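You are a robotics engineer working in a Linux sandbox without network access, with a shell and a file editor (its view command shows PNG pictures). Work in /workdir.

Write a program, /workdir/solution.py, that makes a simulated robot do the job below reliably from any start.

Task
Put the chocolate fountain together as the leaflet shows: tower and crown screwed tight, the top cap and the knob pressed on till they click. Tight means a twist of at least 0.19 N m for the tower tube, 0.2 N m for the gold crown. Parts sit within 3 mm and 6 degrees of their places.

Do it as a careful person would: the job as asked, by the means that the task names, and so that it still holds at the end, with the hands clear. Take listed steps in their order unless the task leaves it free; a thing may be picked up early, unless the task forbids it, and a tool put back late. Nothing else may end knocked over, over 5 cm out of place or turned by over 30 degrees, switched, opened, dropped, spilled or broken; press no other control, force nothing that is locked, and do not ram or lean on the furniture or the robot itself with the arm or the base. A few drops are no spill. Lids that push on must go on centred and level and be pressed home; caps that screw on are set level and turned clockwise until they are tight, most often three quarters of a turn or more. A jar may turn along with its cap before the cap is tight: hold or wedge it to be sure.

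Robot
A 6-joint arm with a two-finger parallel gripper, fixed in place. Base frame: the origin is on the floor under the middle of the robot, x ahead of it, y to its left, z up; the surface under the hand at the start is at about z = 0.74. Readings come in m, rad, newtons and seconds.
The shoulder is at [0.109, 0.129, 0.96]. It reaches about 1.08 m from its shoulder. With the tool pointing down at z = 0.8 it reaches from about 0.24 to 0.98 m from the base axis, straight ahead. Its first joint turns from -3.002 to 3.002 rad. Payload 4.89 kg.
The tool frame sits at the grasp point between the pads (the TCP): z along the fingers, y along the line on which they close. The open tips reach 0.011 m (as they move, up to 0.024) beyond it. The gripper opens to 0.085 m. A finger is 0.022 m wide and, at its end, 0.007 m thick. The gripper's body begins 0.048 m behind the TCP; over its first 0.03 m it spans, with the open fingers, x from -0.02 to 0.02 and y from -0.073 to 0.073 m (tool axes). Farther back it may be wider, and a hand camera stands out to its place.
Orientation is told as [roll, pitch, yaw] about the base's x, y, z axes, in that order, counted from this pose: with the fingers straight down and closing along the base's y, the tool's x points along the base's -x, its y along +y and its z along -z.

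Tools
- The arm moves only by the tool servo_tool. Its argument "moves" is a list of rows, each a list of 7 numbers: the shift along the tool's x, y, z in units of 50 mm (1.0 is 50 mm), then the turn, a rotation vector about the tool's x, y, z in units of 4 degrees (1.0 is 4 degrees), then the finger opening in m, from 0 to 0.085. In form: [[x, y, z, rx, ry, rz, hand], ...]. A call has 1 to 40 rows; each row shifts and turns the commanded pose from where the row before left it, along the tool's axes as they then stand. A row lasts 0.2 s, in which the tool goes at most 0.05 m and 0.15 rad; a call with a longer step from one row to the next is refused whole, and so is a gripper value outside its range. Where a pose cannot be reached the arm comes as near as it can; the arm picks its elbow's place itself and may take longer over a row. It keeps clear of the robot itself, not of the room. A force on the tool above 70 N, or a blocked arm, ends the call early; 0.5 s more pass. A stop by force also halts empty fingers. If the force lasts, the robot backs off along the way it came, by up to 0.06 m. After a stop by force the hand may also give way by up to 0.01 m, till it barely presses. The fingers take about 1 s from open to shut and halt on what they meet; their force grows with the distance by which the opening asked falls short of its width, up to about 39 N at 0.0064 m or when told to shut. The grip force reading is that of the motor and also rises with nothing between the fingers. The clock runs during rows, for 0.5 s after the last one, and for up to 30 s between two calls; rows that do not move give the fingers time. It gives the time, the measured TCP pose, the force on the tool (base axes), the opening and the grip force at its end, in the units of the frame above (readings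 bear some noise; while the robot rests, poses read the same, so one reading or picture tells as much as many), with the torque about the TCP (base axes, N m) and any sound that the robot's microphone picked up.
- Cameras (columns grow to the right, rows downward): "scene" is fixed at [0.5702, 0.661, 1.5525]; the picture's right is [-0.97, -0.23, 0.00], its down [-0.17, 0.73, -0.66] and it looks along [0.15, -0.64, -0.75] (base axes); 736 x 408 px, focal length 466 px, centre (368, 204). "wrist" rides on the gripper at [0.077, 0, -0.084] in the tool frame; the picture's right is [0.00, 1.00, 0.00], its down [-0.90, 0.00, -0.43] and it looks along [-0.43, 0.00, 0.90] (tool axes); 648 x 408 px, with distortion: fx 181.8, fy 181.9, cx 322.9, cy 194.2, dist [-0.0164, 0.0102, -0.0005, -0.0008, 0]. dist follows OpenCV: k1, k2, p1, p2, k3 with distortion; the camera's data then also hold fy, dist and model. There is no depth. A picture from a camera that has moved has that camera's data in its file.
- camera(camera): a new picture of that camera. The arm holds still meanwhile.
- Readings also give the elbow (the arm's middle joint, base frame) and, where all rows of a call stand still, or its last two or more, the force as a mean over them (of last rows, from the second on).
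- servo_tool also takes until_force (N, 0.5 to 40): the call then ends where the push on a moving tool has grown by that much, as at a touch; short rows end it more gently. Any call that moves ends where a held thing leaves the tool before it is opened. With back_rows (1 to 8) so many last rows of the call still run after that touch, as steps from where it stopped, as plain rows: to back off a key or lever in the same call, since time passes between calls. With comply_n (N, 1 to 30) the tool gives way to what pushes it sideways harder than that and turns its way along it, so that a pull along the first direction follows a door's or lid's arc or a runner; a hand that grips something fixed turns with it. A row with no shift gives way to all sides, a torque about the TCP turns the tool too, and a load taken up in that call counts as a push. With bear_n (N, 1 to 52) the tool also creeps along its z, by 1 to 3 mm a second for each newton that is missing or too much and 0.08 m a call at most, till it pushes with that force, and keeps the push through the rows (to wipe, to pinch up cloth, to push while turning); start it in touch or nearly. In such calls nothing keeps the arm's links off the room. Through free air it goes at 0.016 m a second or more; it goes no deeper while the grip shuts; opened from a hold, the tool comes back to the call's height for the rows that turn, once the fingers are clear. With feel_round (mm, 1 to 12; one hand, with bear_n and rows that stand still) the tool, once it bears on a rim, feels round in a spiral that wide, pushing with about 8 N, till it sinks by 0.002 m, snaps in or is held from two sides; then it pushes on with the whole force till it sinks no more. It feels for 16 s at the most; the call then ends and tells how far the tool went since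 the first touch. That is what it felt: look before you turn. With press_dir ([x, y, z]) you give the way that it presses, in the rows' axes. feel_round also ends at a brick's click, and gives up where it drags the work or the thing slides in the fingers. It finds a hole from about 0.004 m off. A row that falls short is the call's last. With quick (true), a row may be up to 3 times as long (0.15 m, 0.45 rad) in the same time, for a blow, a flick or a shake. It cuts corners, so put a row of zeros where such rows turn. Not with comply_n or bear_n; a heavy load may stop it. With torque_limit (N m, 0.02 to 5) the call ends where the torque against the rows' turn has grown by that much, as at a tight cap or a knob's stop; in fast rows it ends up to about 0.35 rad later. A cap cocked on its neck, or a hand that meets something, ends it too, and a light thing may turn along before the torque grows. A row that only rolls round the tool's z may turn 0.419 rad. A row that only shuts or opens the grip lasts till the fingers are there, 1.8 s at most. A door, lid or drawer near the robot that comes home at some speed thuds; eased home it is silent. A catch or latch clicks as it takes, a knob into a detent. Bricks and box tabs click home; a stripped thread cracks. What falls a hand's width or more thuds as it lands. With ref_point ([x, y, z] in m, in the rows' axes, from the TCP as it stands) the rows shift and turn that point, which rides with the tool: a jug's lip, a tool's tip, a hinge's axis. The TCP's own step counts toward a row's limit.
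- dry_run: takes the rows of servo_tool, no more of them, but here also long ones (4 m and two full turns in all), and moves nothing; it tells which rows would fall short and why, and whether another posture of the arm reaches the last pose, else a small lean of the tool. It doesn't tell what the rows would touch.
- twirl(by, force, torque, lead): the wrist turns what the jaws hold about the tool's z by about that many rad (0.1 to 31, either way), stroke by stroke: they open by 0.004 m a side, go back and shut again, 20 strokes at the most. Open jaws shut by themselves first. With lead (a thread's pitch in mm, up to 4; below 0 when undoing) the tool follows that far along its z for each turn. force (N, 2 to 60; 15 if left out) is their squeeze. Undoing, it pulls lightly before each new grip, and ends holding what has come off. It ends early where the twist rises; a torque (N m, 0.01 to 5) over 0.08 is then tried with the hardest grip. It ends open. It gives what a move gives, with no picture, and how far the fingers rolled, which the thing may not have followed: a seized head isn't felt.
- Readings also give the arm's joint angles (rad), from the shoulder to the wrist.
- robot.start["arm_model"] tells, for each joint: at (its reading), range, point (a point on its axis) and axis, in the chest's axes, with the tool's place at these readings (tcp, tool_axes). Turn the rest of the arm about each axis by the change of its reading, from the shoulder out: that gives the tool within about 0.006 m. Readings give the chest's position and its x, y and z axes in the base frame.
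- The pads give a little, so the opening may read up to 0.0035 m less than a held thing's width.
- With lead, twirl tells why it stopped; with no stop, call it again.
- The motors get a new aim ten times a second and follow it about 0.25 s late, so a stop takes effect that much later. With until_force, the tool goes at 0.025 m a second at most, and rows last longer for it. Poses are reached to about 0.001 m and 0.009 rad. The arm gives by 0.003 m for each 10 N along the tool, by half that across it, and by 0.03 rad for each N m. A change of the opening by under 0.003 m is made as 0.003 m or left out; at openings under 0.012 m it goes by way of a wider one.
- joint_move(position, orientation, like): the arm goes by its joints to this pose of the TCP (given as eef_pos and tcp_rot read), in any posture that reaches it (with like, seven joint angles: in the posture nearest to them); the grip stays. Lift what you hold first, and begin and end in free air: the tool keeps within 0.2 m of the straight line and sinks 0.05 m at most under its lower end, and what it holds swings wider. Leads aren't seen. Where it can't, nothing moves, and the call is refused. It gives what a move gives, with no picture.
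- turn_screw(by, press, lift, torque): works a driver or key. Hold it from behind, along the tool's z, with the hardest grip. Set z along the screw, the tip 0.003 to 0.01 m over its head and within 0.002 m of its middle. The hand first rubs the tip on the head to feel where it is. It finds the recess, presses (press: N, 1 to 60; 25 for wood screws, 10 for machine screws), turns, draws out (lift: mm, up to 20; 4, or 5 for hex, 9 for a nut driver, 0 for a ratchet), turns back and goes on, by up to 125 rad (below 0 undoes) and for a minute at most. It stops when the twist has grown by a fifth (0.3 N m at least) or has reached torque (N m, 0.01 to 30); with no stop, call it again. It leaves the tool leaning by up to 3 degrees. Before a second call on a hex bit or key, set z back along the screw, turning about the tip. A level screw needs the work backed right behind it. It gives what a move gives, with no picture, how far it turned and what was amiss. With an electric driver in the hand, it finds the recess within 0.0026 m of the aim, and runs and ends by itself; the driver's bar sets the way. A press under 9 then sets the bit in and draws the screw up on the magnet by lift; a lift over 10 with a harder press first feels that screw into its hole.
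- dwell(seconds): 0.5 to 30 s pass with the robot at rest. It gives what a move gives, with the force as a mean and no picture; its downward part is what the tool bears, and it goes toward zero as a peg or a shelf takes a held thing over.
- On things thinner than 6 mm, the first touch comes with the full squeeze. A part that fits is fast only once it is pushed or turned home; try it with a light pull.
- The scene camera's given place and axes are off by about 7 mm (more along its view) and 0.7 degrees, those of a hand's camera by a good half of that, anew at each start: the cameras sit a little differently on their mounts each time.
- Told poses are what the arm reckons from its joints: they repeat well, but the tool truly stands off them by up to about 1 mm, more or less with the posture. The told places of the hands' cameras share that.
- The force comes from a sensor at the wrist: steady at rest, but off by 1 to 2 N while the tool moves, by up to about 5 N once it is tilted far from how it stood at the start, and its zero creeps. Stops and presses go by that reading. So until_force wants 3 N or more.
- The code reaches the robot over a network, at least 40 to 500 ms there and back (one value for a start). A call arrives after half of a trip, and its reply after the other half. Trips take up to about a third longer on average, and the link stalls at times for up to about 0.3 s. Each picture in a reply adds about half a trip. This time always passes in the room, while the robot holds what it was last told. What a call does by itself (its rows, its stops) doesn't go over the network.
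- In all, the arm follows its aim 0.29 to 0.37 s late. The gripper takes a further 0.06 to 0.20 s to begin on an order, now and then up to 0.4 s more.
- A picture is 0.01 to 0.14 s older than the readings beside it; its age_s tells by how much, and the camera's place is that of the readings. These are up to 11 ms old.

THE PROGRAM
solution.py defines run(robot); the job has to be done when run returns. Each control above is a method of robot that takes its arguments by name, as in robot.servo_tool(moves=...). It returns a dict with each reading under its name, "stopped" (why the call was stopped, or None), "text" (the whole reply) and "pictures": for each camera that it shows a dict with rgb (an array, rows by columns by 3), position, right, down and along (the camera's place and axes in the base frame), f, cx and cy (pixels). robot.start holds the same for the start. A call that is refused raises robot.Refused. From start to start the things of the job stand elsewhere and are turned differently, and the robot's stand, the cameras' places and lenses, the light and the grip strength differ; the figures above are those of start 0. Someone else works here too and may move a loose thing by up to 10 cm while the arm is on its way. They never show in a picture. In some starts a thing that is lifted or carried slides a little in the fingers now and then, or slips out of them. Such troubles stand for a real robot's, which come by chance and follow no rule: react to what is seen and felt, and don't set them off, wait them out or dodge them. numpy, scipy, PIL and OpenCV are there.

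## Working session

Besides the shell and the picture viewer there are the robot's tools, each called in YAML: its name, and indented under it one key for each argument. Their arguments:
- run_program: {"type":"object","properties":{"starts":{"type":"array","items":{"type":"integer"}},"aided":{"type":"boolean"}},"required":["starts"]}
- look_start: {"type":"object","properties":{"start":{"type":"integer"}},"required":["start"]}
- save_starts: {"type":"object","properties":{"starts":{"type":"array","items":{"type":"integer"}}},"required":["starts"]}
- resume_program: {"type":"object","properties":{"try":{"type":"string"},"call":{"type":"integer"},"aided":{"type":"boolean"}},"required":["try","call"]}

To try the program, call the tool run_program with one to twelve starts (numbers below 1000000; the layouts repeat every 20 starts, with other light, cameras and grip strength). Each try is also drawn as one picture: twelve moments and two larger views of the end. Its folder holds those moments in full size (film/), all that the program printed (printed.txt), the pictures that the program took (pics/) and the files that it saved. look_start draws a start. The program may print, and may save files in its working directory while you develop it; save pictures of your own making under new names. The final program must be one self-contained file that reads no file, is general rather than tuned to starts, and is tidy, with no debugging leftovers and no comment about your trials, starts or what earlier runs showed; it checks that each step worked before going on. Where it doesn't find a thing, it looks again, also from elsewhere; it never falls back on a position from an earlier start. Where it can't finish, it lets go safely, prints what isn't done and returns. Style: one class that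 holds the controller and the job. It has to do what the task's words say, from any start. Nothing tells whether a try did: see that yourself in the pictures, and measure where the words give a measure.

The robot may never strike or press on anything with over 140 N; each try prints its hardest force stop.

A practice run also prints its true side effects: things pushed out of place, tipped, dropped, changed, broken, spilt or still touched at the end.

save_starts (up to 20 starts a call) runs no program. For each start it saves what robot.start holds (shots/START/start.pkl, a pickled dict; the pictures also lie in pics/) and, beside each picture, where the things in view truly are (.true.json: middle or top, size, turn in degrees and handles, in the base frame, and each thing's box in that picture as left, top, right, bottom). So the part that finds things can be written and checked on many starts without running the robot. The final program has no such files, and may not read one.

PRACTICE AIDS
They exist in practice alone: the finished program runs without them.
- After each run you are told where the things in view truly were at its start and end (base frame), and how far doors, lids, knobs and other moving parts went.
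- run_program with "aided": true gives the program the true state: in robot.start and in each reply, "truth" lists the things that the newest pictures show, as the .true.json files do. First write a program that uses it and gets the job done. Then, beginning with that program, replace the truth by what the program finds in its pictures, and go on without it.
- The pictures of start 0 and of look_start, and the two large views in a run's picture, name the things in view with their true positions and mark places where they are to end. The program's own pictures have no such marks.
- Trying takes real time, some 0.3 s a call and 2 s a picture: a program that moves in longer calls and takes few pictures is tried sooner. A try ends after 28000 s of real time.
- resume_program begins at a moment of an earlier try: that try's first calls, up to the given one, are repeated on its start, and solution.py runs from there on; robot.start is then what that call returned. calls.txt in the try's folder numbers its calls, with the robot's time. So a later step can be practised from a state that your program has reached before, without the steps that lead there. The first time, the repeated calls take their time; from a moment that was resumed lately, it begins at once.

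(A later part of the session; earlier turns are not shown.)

View /workdir/runs/046_start157/film.png

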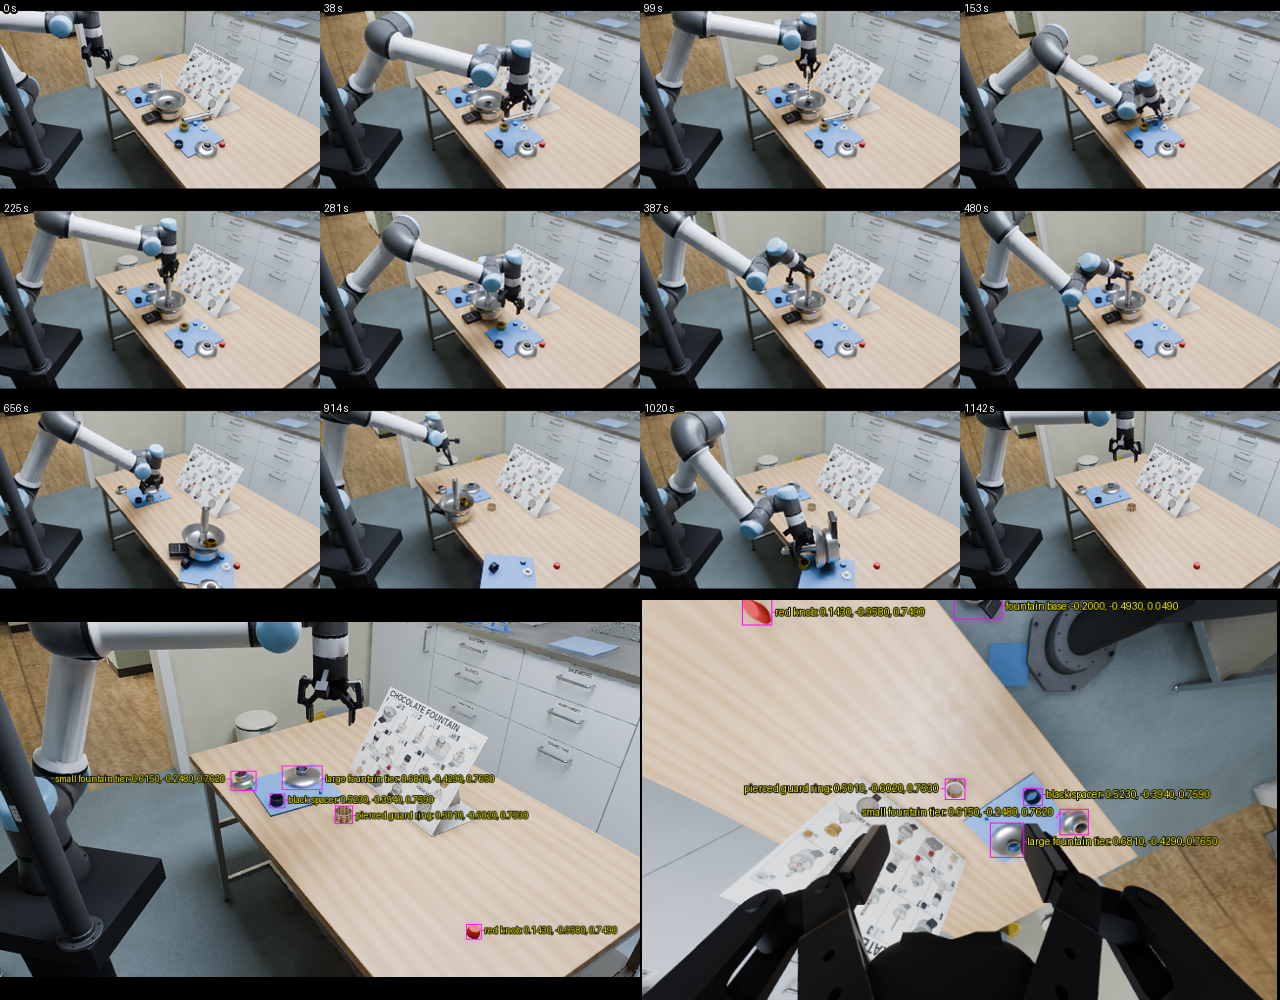

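```bash
cd /workdir && wc -l dev/fountain.py && sed -n 1,520p dev/fountain.py
```

```text
1806 dev/fountain.py
"""Puts the chocolate fountain together.

Everything is found by matching wire models to the edges in the pictures. Grasps, views and
routes are chosen from many candidates with a model of the arm and of what stands around.
Lengths are in metres, except in the tables of shapes, which are in millimetres.
"""
from contextlib import suppress
from itertools import product
from types import SimpleNamespace as Record

import cv2
import numpy as np
from scipy.spatial.transform import Rotation, Slerp

MM = 0.001
DEG = np.pi / 180
UP = np.array([0.0, 0.0, 1.0])
DOWNWARD = np.diag([-1.0, 1.0, -1.0])

# The job
TABLE = 0.74
WORK_AREA = (0.26, 0.5)     # half sizes of the rectangle round the base that is searched first
RIM = 0.098                 # height of the bowl
KNOB_OFFSET = 0.128         # from the tower's axis to the knob's
PITCH = 0.003               # of both threads
LEAD = 0.021                # of the auger's flight
TIGHT = 0.27                # N m, safely above what is asked for either thread
STANDOFF = 0.05             # length of the straight way in and out at a grasp
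HOVER = 0.014               # gap under a part that waits over its place

# The robot
OPEN = 0.085
NIP = 0.022                 # opening with which the fingers go round a thin edge
HALF_PAD = 0.011
LENS = np.array([0.077, 0.0, -0.084])
ARM_FOOT = np.array([0.06, 0.0])
UPPER_ARM, FOREARM, WRIST_SIDE, WRIST_AHEAD, TOOL = 0.425, 0.392, 0.134, 0.1, 0.242
JOINT_LOW = np.array([-2.9, -1.6, 0.2, -1.1, 0.45, -2.98])
JOINT_HIGH = np.array([2.9, 1.9, 2.7, 4.7, 2.7, 2.98])

# How far a fit may shift and turn a thing, along and about x, y and z
STANDING = [0.01, 0.01, 0.002, 1e-4, 1e-4, 0.05]
LOOSE = [0.01, 0.01, 0.006, 0.2, 0.2, 0.2]

# Cell size and margin of the tables of distances
CELL = 0.5 * MM
APRON = 60 * MM

# How many poses are worked on at once
BATCH = 600


def batches(count, size=BATCH):
    """Slices that cut so many items into batches."""
    return [slice(first, first + size) for first in range(0, count, size)]


def unit(v):
    return v / np.maximum(np.linalg.norm(v, axis=-1, keepdims=True), 1e-12)


def turn(vector):
    """Rotation matrices for rotation vectors of any leading shape."""
    vector = np.asarray(vector, float)
    return Rotation.from_rotvec(vector.reshape(-1, 3)).as_matrix().reshape(vector.shape + (3,))


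def about(axis, angle):
    """Rotation matrices for turns about the x, y or z axis."""
    return turn(np.multiply.outer(angle, np.eye(3)['xyz'.index(axis)]))


def ramp(value, zero, one):
    """Rises from 0 to 1 between two values."""
    return np.clip((value - zero) / (one - zero), 0, 1)


def angle_between(a, b):
    return np.arccos(np.clip(np.sum(unit(a) * unit(b), -1), -1, 1))


def distance_table(outlines):
    """For a drawing of polygons: its lowest corner, the signed distance in each cell and the top of each column."""
    low = np.min(outlines, (0, 1)) - APRON
    size = np.ceil((np.max(outlines, (0, 1)) + APRON - low) / CELL).astype(int)
    solid = np.zeros(size[::-1], np.uint8)
    for outline in outlines:
        cv2.fillPoly(solid, [np.round((outline - low) / CELL).astype(np.int32)], 1)
    inside = cv2.distanceTransform(solid, cv2.DIST_L2, 5)
    outside = cv2.distanceTransform(1 - solid, cv2.DIST_L2, 5)
    tops = np.where(solid.any(0), low[1] + (len(solid) - 1 - solid[::-1].argmax(0)) * CELL, -1)
    return low, (outside - np.maximum(inside - 1, 0)) * CELL, tops


def wire_model(rims, faint, walls, lines):
    """Points and tangents along edges, how many of the first are plain to see, and strips along walls."""
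    points, tangents, strips = [np.zeros((0, 3))], [np.zeros((0, 3))], [np.zeros((0, 4))]
    for radius, height in (*rims, *faint):
        a = np.linspace(0, 2 * np.pi, int(14 + radius * 0.9), endpoint=False)
        points.append(np.c_[radius * np.cos(a), radius * np.sin(a), height + 0 * a] * MM)
        tangents.append(np.c_[-np.sin(a), np.cos(a), 0 * a])
    for a, b in np.array(lines, float).reshape(-1, 2, 3):
        n = int(np.clip(np.linalg.norm(b - a) / 5, 3, 24))
        points.append((a + np.outer(np.arange(n) + 0.5, b - a) / n) * MM)
        tangents.append(np.tile(unit(b - a), (n, 1)))
    for chain in walls:
        for a, b in zip(np.array(chain[:-1], float), np.array(chain[1:], float)):
            n = int(np.ceil(np.linalg.norm(b - a) / 5))
            strips.append(np.c_[(a + np.outer(np.arange(n) + 0.5, b - a) / n) * MM, np.tile(unit(b - a), (n, 1))])
    plain = sum(map(len, points[:len(points) - len(faint)]))
    return np.vstack(points), np.vstack(tangents), plain, np.vstack(strips)


def shape(section, half_width=0, rims=(), faint=(), walls=(), lines=(), colour=None, spots=()):
    """A body: its section is turned about z, or drawn out along y by half_width each way.

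    rims and faint are circles (radius, height), walls are chains of (radius, height) that give
    silhouettes, lines are straight edges, and spots are points that have the body's colour.
    """
    section, half_width = np.array(section, float) * MM, half_width * MM
    outlines = [section] if half_width else [section, section * [-1, 1]]
    chain = np.vstack([np.linspace(a, b, 1 + int(np.linalg.norm(b - a) / 0.02), endpoint=False)
                       for a, b in zip(section, np.roll(section, -1, 0))])
    skin = np.insert(chain, 1, 0, axis=1)
    if half_width:
        skin = skin + np.linspace(-half_width, half_width, 8)[:, None, None] * [0, 1, 0]
    else:
        skin = skin[skin[:, 0] >= section[:, 0].max() / 3] @ about('z', np.arange(12) * np.pi / 6)
    centre = (np.min(outlines, (0, 1)) + np.max(outlines, (0, 1))) / 2
    form = Record(half_width=half_width, radius=section[:, 0].max(), height=section[:, 1].max(),
                  middle=np.array([centre[0], 0, centre[1]]), skin=skin.reshape(-1, 3),
                  reach=np.hypot(np.linalg.norm(section - centre, axis=1).max(), half_width),
                  colour=colour, spots=np.reshape(spots, (-1, 3)) * MM)
    form.low, form.distances, form.tops = distance_table(outlines)
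    form.points, form.tangents, form.plain, form.strips = wire_model(rims, faint, walls, lines)
    return form


def around(radius, height, count=10):
    """Points on a level circle."""
    return [(radius * np.cos(a), radius * np.sin(a), height) for a in np.arange(count) * 2 * np.pi / count]


def loop(*corners):
    """The sides of a polygon."""
    return [(a, b) for a, b in zip(corners, corners[1:] + corners[:1])]


def ring(bore, radius, height, colour):
    """The shape of a plain ring."""
    return shape([(bore, 0), (radius, 0), (radius, height), (bore, height)],
                 rims=[(bore, height), (radius, height)], faint=[(bore, 0), (radius, 0)],
                 walls=[[(radius, 0), (radius, height)]],
                 colour=colour, spots=around((bore + radius) / 2, height * 0.7))


def tier(radius):
    """The shape of a tier: a dome with a hub on top."""
    dome = [(21.7 + (radius - 21.7) * r, h) for r, h in ((1, 1.3), (0.9, 8), (0.66, 15.5), (0.35, 20), (0, 22))]
    underside = [(17.25, 14), (19, 11), (radius - 15, 8), (radius - 3, 0), (radius, 0)]
    return shape(dome + [(21.7, 34), (17.25, 34)] + underside,
                 rims=[(17.25, 34), (21.7, 34), (radius, 1.3)], faint=[(21.7, 22), (19, 11)],
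                 walls=[dome + [(21.7, 34)]], colour='grey', spots=around(*dome[3]))


def board(length, width):
    """The shape of a board on which parts are laid out."""
    x, y = length / 2, width / 2
    return shape([(-x, 0), (x, 0), (x, 8), (-x, 8)], y, lines=loop((-x, -y, 8), (x, -y, 8), (x, y, 8), (-x, y, 8)),
                 colour='blue', spots=list(product((8 - x, 0, x - 8), (8 - y, 0, y - 8), (8,))))


FLIGHT = [(12 * np.sin(2 * np.pi * t), -12 * np.cos(2 * np.pi * t), 17.7 + 21 * t) for t in np.linspace(0, 7, 71)]
SHAPES = {
    'bowl': shape([(0, 0), (72, 0), (72, 50), (95.8, 96), (95.8, 98), (89, 98), (66, 60), (20.85, 60),
                   (20.85, 74), (18.4, 74), (18.4, 62), (0, 62)], rims=[(95.8, 98), (89, 98)]),
    'control box': shape([(-152, 0), (-60, 0), (-60, 32), (-152, 32)], 32,
                         lines=loop((-92, -32, 32), (-152, -32, 32), (-152, 32, 32), (-92, 32, 32))[:3],
                         colour='black', spots=list(product((-144, -132, -120), (-24, -12, 12, 24), (32,)))),
    'leaflet': shape([(0, 0), (193, 0), (145, 263), (142, 265)], 210,
                     lines=loop((0, -210, 1), (142, -210, 265), (142, 210, 265), (0, 210, 1)), colour='white',
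                     spots=[(142 * k, y, 265 * k) for k in (0.04, 0.35, 0.65, 0.96) for y in range(-200, 201, 100)]),
    'tier board': board(240, 220),
    'peg board': board(220, 200),
    'peg': shape([(0, 0), (13, 0), (13, 16), (0, 16)]),
    'pin': shape([(0, 0), (3, 0), (3, 9), (0, 9)], rims=[(3, 9)], faint=[(3, 0)], walls=[[(3, 0), (3, 9)]]),
    'auger': shape([(0, 0), (11.8, 0), (11.8, 165), (4, 166), (3, 178), (0, 178)], rims=[(11.7, 0), (11.7, 16.5)],
                   lines=list(zip(FLIGHT, FLIGHT[1:])), walls=[[(11.7, 0), (11.7, 16.5)], [(3.8, 166), (3.4, 176)]],
                   colour='grey', spots=[(0, 0, h) for h in range(8, 170, 16)]),
    'tube': shape([(13.25, 0), (17, 0), (17, 54), (20.3, 54), (20.3, 58), (17, 58), (17, 169), (15, 172),
                   (13.25, 172)],
                  rims=[(16.8, 169.5), (20.3, 54), (20.3, 58), (16.8, 0.3)], faint=[(13.25, 172), (13.25, 0)],
                  walls=[[(16.9, 0), (16.9, 54)], [(16.9, 58), (16.9, 169)]],
                  colour='grey', spots=[(0, 0, h) for h in range(6, 172, 16)]),
    'guard': ring(21.7, 25.1, 26, None),
    'spacer': ring(17.45, 20.7, 22, 'black'),
    'large tier': tier(65.75),
    'middle tier': tier(53.8),
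    'small tier': tier(42.1),
    'crown': shape([(17.5, 0), (22.3, 0), (22.3, 22), (25.9, 22), (25.9, 26), (13.8, 26), (13.8, 16), (17.5, 16)],
                   rims=[(25.9, 26), (13.8, 26)], faint=[(22.3, 0), (13.8, 16)], walls=[[(22.3, 0), (22.3, 22)]],
                   colour='gold', spots=around(20, 24)),
    'cap': shape([(0, 6), (10, 6), (10, 0), (12, 0), (12, 7), (18.2, 7), (18.2, 9.5), (7.6, 9.5), (7.6, 25.5),
                  (0, 25.5)],
                 rims=[(18.2, 9.2)], faint=[(7.6, 25.3), (10.25, 9.5), (12, 0), (10, 0), (18.2, 7)],
                 walls=[[(7.6, 10), (7.6, 25)], [(12, 0), (12, 7)]],
                 colour='white', spots=around(14.5, 10) + around(3, 26, 3)),
    'knob': shape([(0, 0), (13.8, 0), (13.1, 16.5), (11.5, 18.5), (0, 18.5)], rims=[(11.5, 18.5), (13.8, 0)],
                  faint=[(13.1, 16.5)], walls=[[(13.8, 0), (13.1, 16.5)]], colour='red', spots=around(8, 12)),
}


def part(kind, grips, seat, caught, mouth, sure, tilts):
    """How a part is handled.

    Each of its grips gives the radius that is pinched, the height of the pads' lowest edge and a cost.
    Over the base's foot, it first meets its place at the height mouth, has entered at caught and ends at
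    seat. A close fit that scores sure or more is believed. It may rest at the given tilts, the usual one first.
    """
    return Record(kind=kind, grips=np.array(grips) * [MM, MM, 1], seat=seat * MM, caught=(caught - seat) * MM,
                  mouth=mouth * MM, sure=sure, tilts=np.array(tilts) * DEG)


TUBE_GRIPS = [(17, low, 0) for low in range(137, 64, -12)] + [(17, 149, 0.5), (17, 26, 1), (17, 4, 1)]
# In the leaflet's order
PARTS = {
    'auger': part('auger', [(12, 135, 0), (12, 100, 1), (12, 60, 1), (12, 20, 1)], 62, 68, 78, 0.28, (90, 73)),
    'tube': part('tube', TUBE_GRIPS, 68, 110, 240, 0.3, (92, 0, 72)),
    'guard': part('guard', [(25, 6, 0), (25, 15, 1)], 62, 67, 240, 0.45, (0, 90)),
    'large tier': part('large tier', [(21.7, 24, 0)], 106, 208, 240, 0.42, (0, 180)),
    'lower spacer': part('spacer', [(20.7, 6, 0), (20.7, 12, 1)], 140, 222, 240, 0.42, (0, 90)),
    'middle tier': part('middle tier', [(21.7, 24, 0)], 148, 208, 240, 0.42, (0, 180)),
    'upper spacer': part('spacer', [(20.7, 6, 0), (20.7, 12, 1)], 182, 222, 240, 0.42, (0, 90)),
    'small tier': part('small tier', [(21.7, 24, 0)], 190, 208, 240, 0.42, (0, 180)),
    'crown': part('crown', [(25.9, 11, 0), (25.9, 18, 1), (22.3, -10, 2)], 230, 234, 240, 0.42, (0, 75, 180)),
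    'cap': part('cap', [(7.6, 12, 0), (7.6, 17, 1), (18.2, -3, 1)], 246, 253, 250, 0.38, (0, 120, 180)),
    'knob': part('knob', [(13.8, 5, 0), (13.8, 10, 1), (13.8, -15, 2)], 33, 39, 46, 0.38, (0, 88, 180)),
}
RINGS = list(PARTS)[2:8]
SCREWED = ('tube', 'crown')
PRESSED = ('cap', 'knob')
BASE = ['bowl', 'control box']
BOARDS = ['tier board', 'peg board']
# How much lower than its seat a part ends once it is screwed or pressed home
SINK = {'tube': 0.006, 'crown': 0.006, 'cap': 0.002, 'knob': 0.002}
# The board that has a long part's peg, and the peg's place on it
PEGS = {'auger': ('tier board', [0.06, -0.075, 0.008]), 'tube': ('peg board', [0.06, 0.063, 0.008])}
# Where the things that can be slid aside are pinched
EDGES = {'leaflet': [0.141, 0, 0.26], 'bowl': [0.089, 0, 0.092]}
ODD_TILTS = np.arange(0, 181, 22.5) * DEG    # for a part that leans on something
SIDES = about('z', np.arange(48) * 7.5 * DEG)
POKES = np.array([(0, 0, 0)] + around(1.6, 0, 6) + around(3.2, 0, 12) + around(4.8, 0, 16))[:, :2] * MM


def thing(kind, pos, rot=np.eye(3)):
    """A body of some shape with its foot at pos."""
    return Record(kind=kind, shape=SHAPES[kind], pos=np.array(pos, float), rot=np.array(rot, float))


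def middle(body):
    return body.pos + body.rot @ body.shape.middle


def surface(body):
    """Points all over a thing."""
    return body.pos + body.shape.skin @ body.rot.T


def flipped(body):
    """A thing turned end for end."""
    return thing(body.kind, 2 * middle(body) - body.pos, body.rot @ about('x', np.pi))


def distance(body, points):
    """Signed distances from points to a thing."""
    form, local = body.shape, (points - body.pos) @ body.rot
    across = local[..., 0] if form.half_width else np.hypot(local[..., 0], local[..., 1])
    u, v = (across - form.low[0]) / CELL, (local[..., 2] - form.low[1]) / CELL
    rows, columns = form.distances.shape
    column, row = np.clip(u + 0.5, 0, columns - 1).astype(int), np.clip(v + 0.5, 0, rows - 1).astype(int)
    flat, beyond = form.distances[row, column], np.hypot(u - column, v - row) * CELL
    flat = np.where(beyond > CELL, np.hypot(flat, beyond), flat)
    if not form.half_width:
        return flat
    side = np.abs(local[..., 1]) - form.half_width
    return np.where((flat > 0) & (side > 0), np.hypot(flat, side), np.maximum(flat, side))


def vacant(places, bodies):
    """Whether places lie outside the footprints of the short ones among some things."""
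    free = np.ones(np.shape(places)[:-1], bool)
    for body in bodies:
        if body.kind not in PEGS:
            free &= np.linalg.norm((places - middle(body))[..., :2], axis=-1) > 0.8 * body.shape.radius
    return free


def upright(rot):
    """The nearest turn at which a thing's axis points up."""
    return turn(unit(np.cross(rot[:, 2], UP)) * angle_between(rot[:, 2], UP)) @ rot


def heading(rot):
    """The turn about the vertical."""
    return np.arctan2(rot[1, 0], rot[0, 0])


def finger_tip(opening):
    """How far the finger tips reach beyond the TCP."""
    return np.sqrt(0.0571 ** 2 - (opening / 2 - 0.0049) ** 2) - 0.032


def hand_balls(opening):
    """Balls (x, y, z, radius) that cover the hand, in the tool frame."""
    half, tip = opening / 2 / MM, finger_tip(opening) / MM
    swing = np.arcsin(37.6 / 57.1) - np.arcsin((half - 4.9) / 57.1)
    knuckle = np.array([30.6, -83]) + 31.8 * np.array([np.cos(swing - 0.13), np.sin(swing - 0.13)])
    joint, inner = np.array([half + 25.7, tip - 51]), np.array([half + 7.8, tip - 44.6])
    side = [(x * (11 - radius), half + radius, tip - z, radius) for x in (-1, 0, 1)
            for z, radius in ((3.5, 3.5), (7, 4.8), (12, 5.7), (19, 5.7), (26, 5.7), (33, 6))]
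    side += [(x, half + y, tip - z, 0) for x in (-11, 11)
             for y, z in ((1, 0), (6, 0), (1, 10), (9, 10), (1, 20), (9, 20))]
    for a, b, xs, radius, n in ((inner, joint, (-7, 7), 8, 3), (joint, knuckle, (-7, 7), 8, 5),
                                (knuckle, (30.6, -83), (0,), 10, 3), (inner, (12.7, -76.6), (-13, 0, 13), 7, 6)):
        side += [(x, y, z, radius) for x in xs for y, z in np.linspace(a, b, n)]
    side += [(x, 14, -64, 16) for x in (-4, 4)] + [(0, 12, -94, 30), (-43, 7, -95, 13), (-43, 7, -110, 13)]
    side += [(-55, 17, -84, 0)]
    side = np.array(side, float)
    centre = [(0, 0, -64, 17), (0, 0, -125, 40), (0, 0, -150, 40), (0, 0, -175, 42), (0, 0, -205, 46),
              (55, 0, -116, 12), (84, 0, -98, 23)]
    return np.vstack([side, side * [1, -1, 1, 1], centre]) * MM


class Unfinished(Exception):
    """A step of the job can't be done."""


class Slipped(Exception):
    """The held part has left the fingers."""


class Fountain:
    """Controller and job."""

    def __init__(self, robot):
        self.robot = robot
        self.shoulder = np.append(ARM_FOOT, robot.start['chest position'][2])
        self.opening = OPEN
        self.mount = np.zeros(6)        # how far the hand camera is off its told place and axes
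        self.balance = np.ones(3)       # gains that take out its colour cast
        self.table = TABLE
        self.floor = TABLE + 0.19       # the robot keeps above this until it knows what stands on the table
        self.things = {}
        self.homes = {}                 # where the base and the leaflet stood at first
        self.done = []
        self.mishaps = []               # TCP poses at which the present part could not be taken
        self.regripped = set()          # parts that were set down again because they sat oddly in the hand
        self.slack = 0.0                # margin that is given up where nothing else works
        self.held = None                # the held part, in the tool frame
        self.clicked = False
        self.read(robot.start)

    # ------------------------------------------------------------------ arm model

    def forward(self, q):
        """TCP places and axes, and balls that cover the arm, for joint angles (..., 6)."""
        q = np.asarray(q, float)
        angles = np.moveaxis(q, -1, 0)[..., None]
        out = np.cos(angles[0]) * [1, 0, 0] + np.sin(angles[0]) * [0, 1, 0]
        left = np.cross(UP, out)

        def along(a):
            return np.sin(a) * out + np.cos(a) * UP

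        pitch = angles[1] + angles[2] - angles[3]
        ahead = along(pitch + np.pi / 2)
        z = np.cos(angles[4]) * left - np.sin(angles[4]) * along(pitch)
        x = -np.cos(angles[5]) * ahead - np.sin(angles[5]) * np.cross(z, ahead)
        elbow = self.shoulder + UPPER_ARM * along(angles[1])
        wrist = elbow + FOREARM * along(angles[1] + angles[2])
        second = wrist + WRIST_SIDE * left
        third = second + WRIST_AHEAD * ahead
        balls = [(elbow + (self.shoulder - elbow) * k / 10 + side * left, 0.068)
                 for k in range(6) for side in (0.11, 0.17)]
        balls += [(elbow + (wrist - elbow) * k / 12 + 0.007 * left, 0.062 if k < 3 else 0.047) for k in range(13)]
        balls += [(elbow + 0.138 * left, 0.088), (elbow + 0.03 * left, 0.078)]
        balls += [(wrist + 0.02 * (wrist - elbow) + 0.02 * left, 0.074), (wrist + 0.09 * left, 0.05)]
        balls += [(second + k * ahead, 0.048) for k in (-0.025, 0.015, 0.055)]
        balls += [(third + k * z, 0.048) for k in (-0.025, 0.01)]
        return Record(pos=third + TOOL * z, rot=np.stack([x, np.cross(z, x), z], -1),
                      centres=np.stack([b[0] for b in balls], -2), radii=np.array([b[1] for b in balls]))

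    def inverse(self, pos, rot):
        """Joint angles in the elbow-up posture for TCP poses; NaN where there are none."""
        z = rot[..., 2]
        third = pos - TOOL * z - self.shoulder
        with np.errstate(invalid='ignore'):
            span = np.hypot(third[..., 0], third[..., 1])
            q1 = np.arctan2(third[..., 1], third[..., 0]) - np.arcsin(WRIST_SIDE / span)
            out = np.stack([np.cos(q1), np.sin(q1), 0 * q1], -1)
            q5 = np.arccos(np.clip(np.sum(z * np.cross(UP, out), -1), -1, 1))
            pitch = np.arctan2(-np.sum(z * out, -1), -z[..., 2] + 0 * q1)
            ahead = np.cos(pitch)[..., None] * out - np.sin(pitch)[..., None] * UP
            wrist = third - WRIST_AHEAD * ahead
            a, b = np.sum(wrist * out, -1), wrist[..., 2]
            q3 = np.arccos((a * a + b * b - UPPER_ARM ** 2 - FOREARM ** 2) / (2 * UPPER_ARM * FOREARM))
        q2 = np.arctan2(a, b) - np.arctan2(FOREARM * np.sin(q3), UPPER_ARM + FOREARM * np.cos(q3))
        q6 = np.arctan2(-np.sum(rot[..., 0] * np.cross(z, ahead), -1), -np.sum(rot[..., 0] * ahead, -1))
        return np.stack([q1, q2, q3, q2 + q3 - pitch, q5, q6], -1)

    @staticmethod
    def allowed(q):
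        """Whether postures are well inside the joints' ranges and keep the hand off the forearm."""
        pitch = q[..., 1] + q[..., 2] - q[..., 3]
        return np.all((q > JOINT_LOW) & (q < JOINT_HIGH), -1) & (pitch > -2.1) & (pitch < 1.1)

    def gaps(self, q, balls, skip=()):
        """The least gap, up to 5 cm, between the robot and its surroundings in each posture."""
        arm = self.forward(np.reshape(q, (-1, 6)))
        centres = np.concatenate([arm.pos[:, None] + balls[:, :3] @ arm.rot.transpose(0, 2, 1), arm.centres], 1)
        radii = np.concatenate([balls[:, 3], arm.radii])
        bottoms = centres[..., 2] - radii
        least = np.minimum(bottoms.min(1) - self.floor, 0.05)
        for name, body in self.things.items():
            if name in skip:
                continue
            top = middle(body)[2] + (0.01 if 'board' in name else body.shape.reach)
            posture, ball = np.nonzero(bottoms < top + 0.05)
            spans = np.linalg.norm(centres[posture, ball] - middle(body), axis=1)
            near = spans < body.shape.reach + radii[ball] + 0.05
            posture, ball = posture[near], ball[near]
            np.minimum.at(least, posture, distance(body, centres[posture, ball]) - radii[ball])
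        return least.reshape(np.shape(q)[:-1]) + self.slack

    def room(self, pos, rot, balls, skip=()):
        """The gaps at TCP poses; -1 where the arm can't take the pose."""
        q = self.inverse(pos, np.broadcast_to(rot, pos.shape + (3,)))
        gaps, possible = np.full(q.shape[:-1], -1.0), self.allowed(q)
        if possible.any():
            q = q[possible]
            gaps[possible] = np.concatenate([self.gaps(q[some], balls, skip) for some in batches(len(q))])
        return gaps

    def moving_balls(self):
        """Balls on the hand and on what it holds, in the tool frame."""
        if not self.held:
            return hand_balls(self.opening)
        points = surface(self.held)
        return np.vstack([hand_balls(self.width), np.c_[points, np.full(len(points), 0.002)]])

    # ------------------------------------------------------------------ motion

    def read(self, reply):
        """Takes the readings from a reply."""
        self.reply = reply
        self.pos = np.array(reply['eef_pos'], float)
        self.rot = Rotation.from_euler('xyz', reply['tcp_rot']).as_matrix() @ DOWNWARD
        self.joints = np.delete(np.array(reply['joint angles'], float), 2)
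        self.width = float(reply['gripper_width'])
        self.force = np.array(reply['contact_force'], float)
        self.torque = np.array(reply['torque'], float)
        for line in reply.get('text', '').splitlines():
            if line.startswith('heard:'):
                self.clicked = ('snap' in line or 'click' in line or self.clicked) and 'pop' not in line

    def send(self, rows, **options):
        """Runs rows (shift, turn) at the present opening; tells whether all of them ran."""
        moves = np.c_[rows[:, :3] / 0.05, rows[:, 3:] / (4 * DEG), np.full(len(rows), self.opening)].tolist()
        self.read(self.robot.servo_tool(moves=moves, **options))
        if self.held and (self.width < 0.006 or 'left the tool' in str(self.reply['stopped'])):
            raise Slipped
        return not self.reply['stopped']

    def follow(self, pos, rot, step=0.045, swing=0.14, **options):
        """Leads the TCP from where it is through the given poses, easing in and out."""
        pos = np.vstack([self.pos, pos])
        rot = Rotation.from_matrix(np.vstack([self.rot[None], np.reshape(rot, (-1, 3, 3))]))
        shifts, turns = np.linalg.norm(np.diff(pos, axis=0), axis=1), (rot[:-1].inv() * rot[1:]).magnitude()
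        marks = np.append(0, np.cumsum(np.maximum(shifts / step, turns / swing) + 1e-6))
        count = int(np.ceil(marks[-1] + (1 if marks[-1] > 0.5 else 0)))
        shares = np.ones(count)
        shares[[0, -1]] = 0.5
        stops = np.minimum(np.append(0, np.cumsum(shares)) / shares.sum(), 1) * marks[-1]
        places = np.stack([np.interp(stops, marks, c) for c in pos.T], 1)
        axes = Slerp(marks, rot)(stops)
        rows = np.c_[axes[:-1].inv().apply(np.diff(places, axis=0)), (axes[:-1].inv() * axes[1:]).as_rotvec()]
        return all(self.send(rows[i:i + 40], **options) for i in range(0, len(rows), 40))

    def move(self, pos, rot=None, **options):
        """A straight move; tells whether it ran to its end."""
        return self.follow([pos], [self.rot if rot is None else rot], **options)

    def settle(self, pos, rot):
        """Trims the pose until it is the wanted one."""
        for _ in range(3):
            if np.linalg.norm(pos - self.pos) < 0.0005 and Rotation.from_matrix(self.rot.T @ rot).magnitude() < 0.006:
                break
            self.move(pos, rot)

    def detours(self, start, goal):
        """Chains of postures from start to goal: those over the top, the shortest first, and some wilder ones."""
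        def raised(q):
            pose = self.forward(q)
            straight = self.inverse(pose.pos + np.outer([0.04, 0.1, 0.18], UP), np.tile(pose.rot, (3, 1, 1)))
            swung = [q + size * np.array(way) for size in (0.08, 0.18, 0.32, 0.5)
                     for way in ((0, -1, 0, -1, 0, 0), (0, -1.5, 0.65, -0.85, 0, 0))]
            return [q, *straight[self.allowed(straight)], *swung]

        chains = [[start, a, b, goal] for a, b in product(raised(start), raised(goal))]
        chains += [[start, via, via, goal] for share in (0.3, 0.5, 0.7)
                   for via in raised(start + share * (goal - start))]
        chains = np.array(chains)
        lengths = np.linalg.norm(np.diff(self.forward(chains).pos, axis=1), axis=2).sum(1)
        lengths += 0.05 * np.abs(np.diff(chains, axis=1)).sum((1, 2))
        spread = np.outer([0, 1, 1, 0], [0.15, 0.1, 0.15, 0.3, 0.3, 0.5])
        return chains[np.argsort(lengths)], chains + spread * np.random.default_rng(0).normal(size=chains.shape)

    def carries(self, start, goal):
        """Chains of postures that take a held part onto the tower: low over the table, and up beside the bowl."""
        if not self.held or self.held.kind in PEGS:
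```

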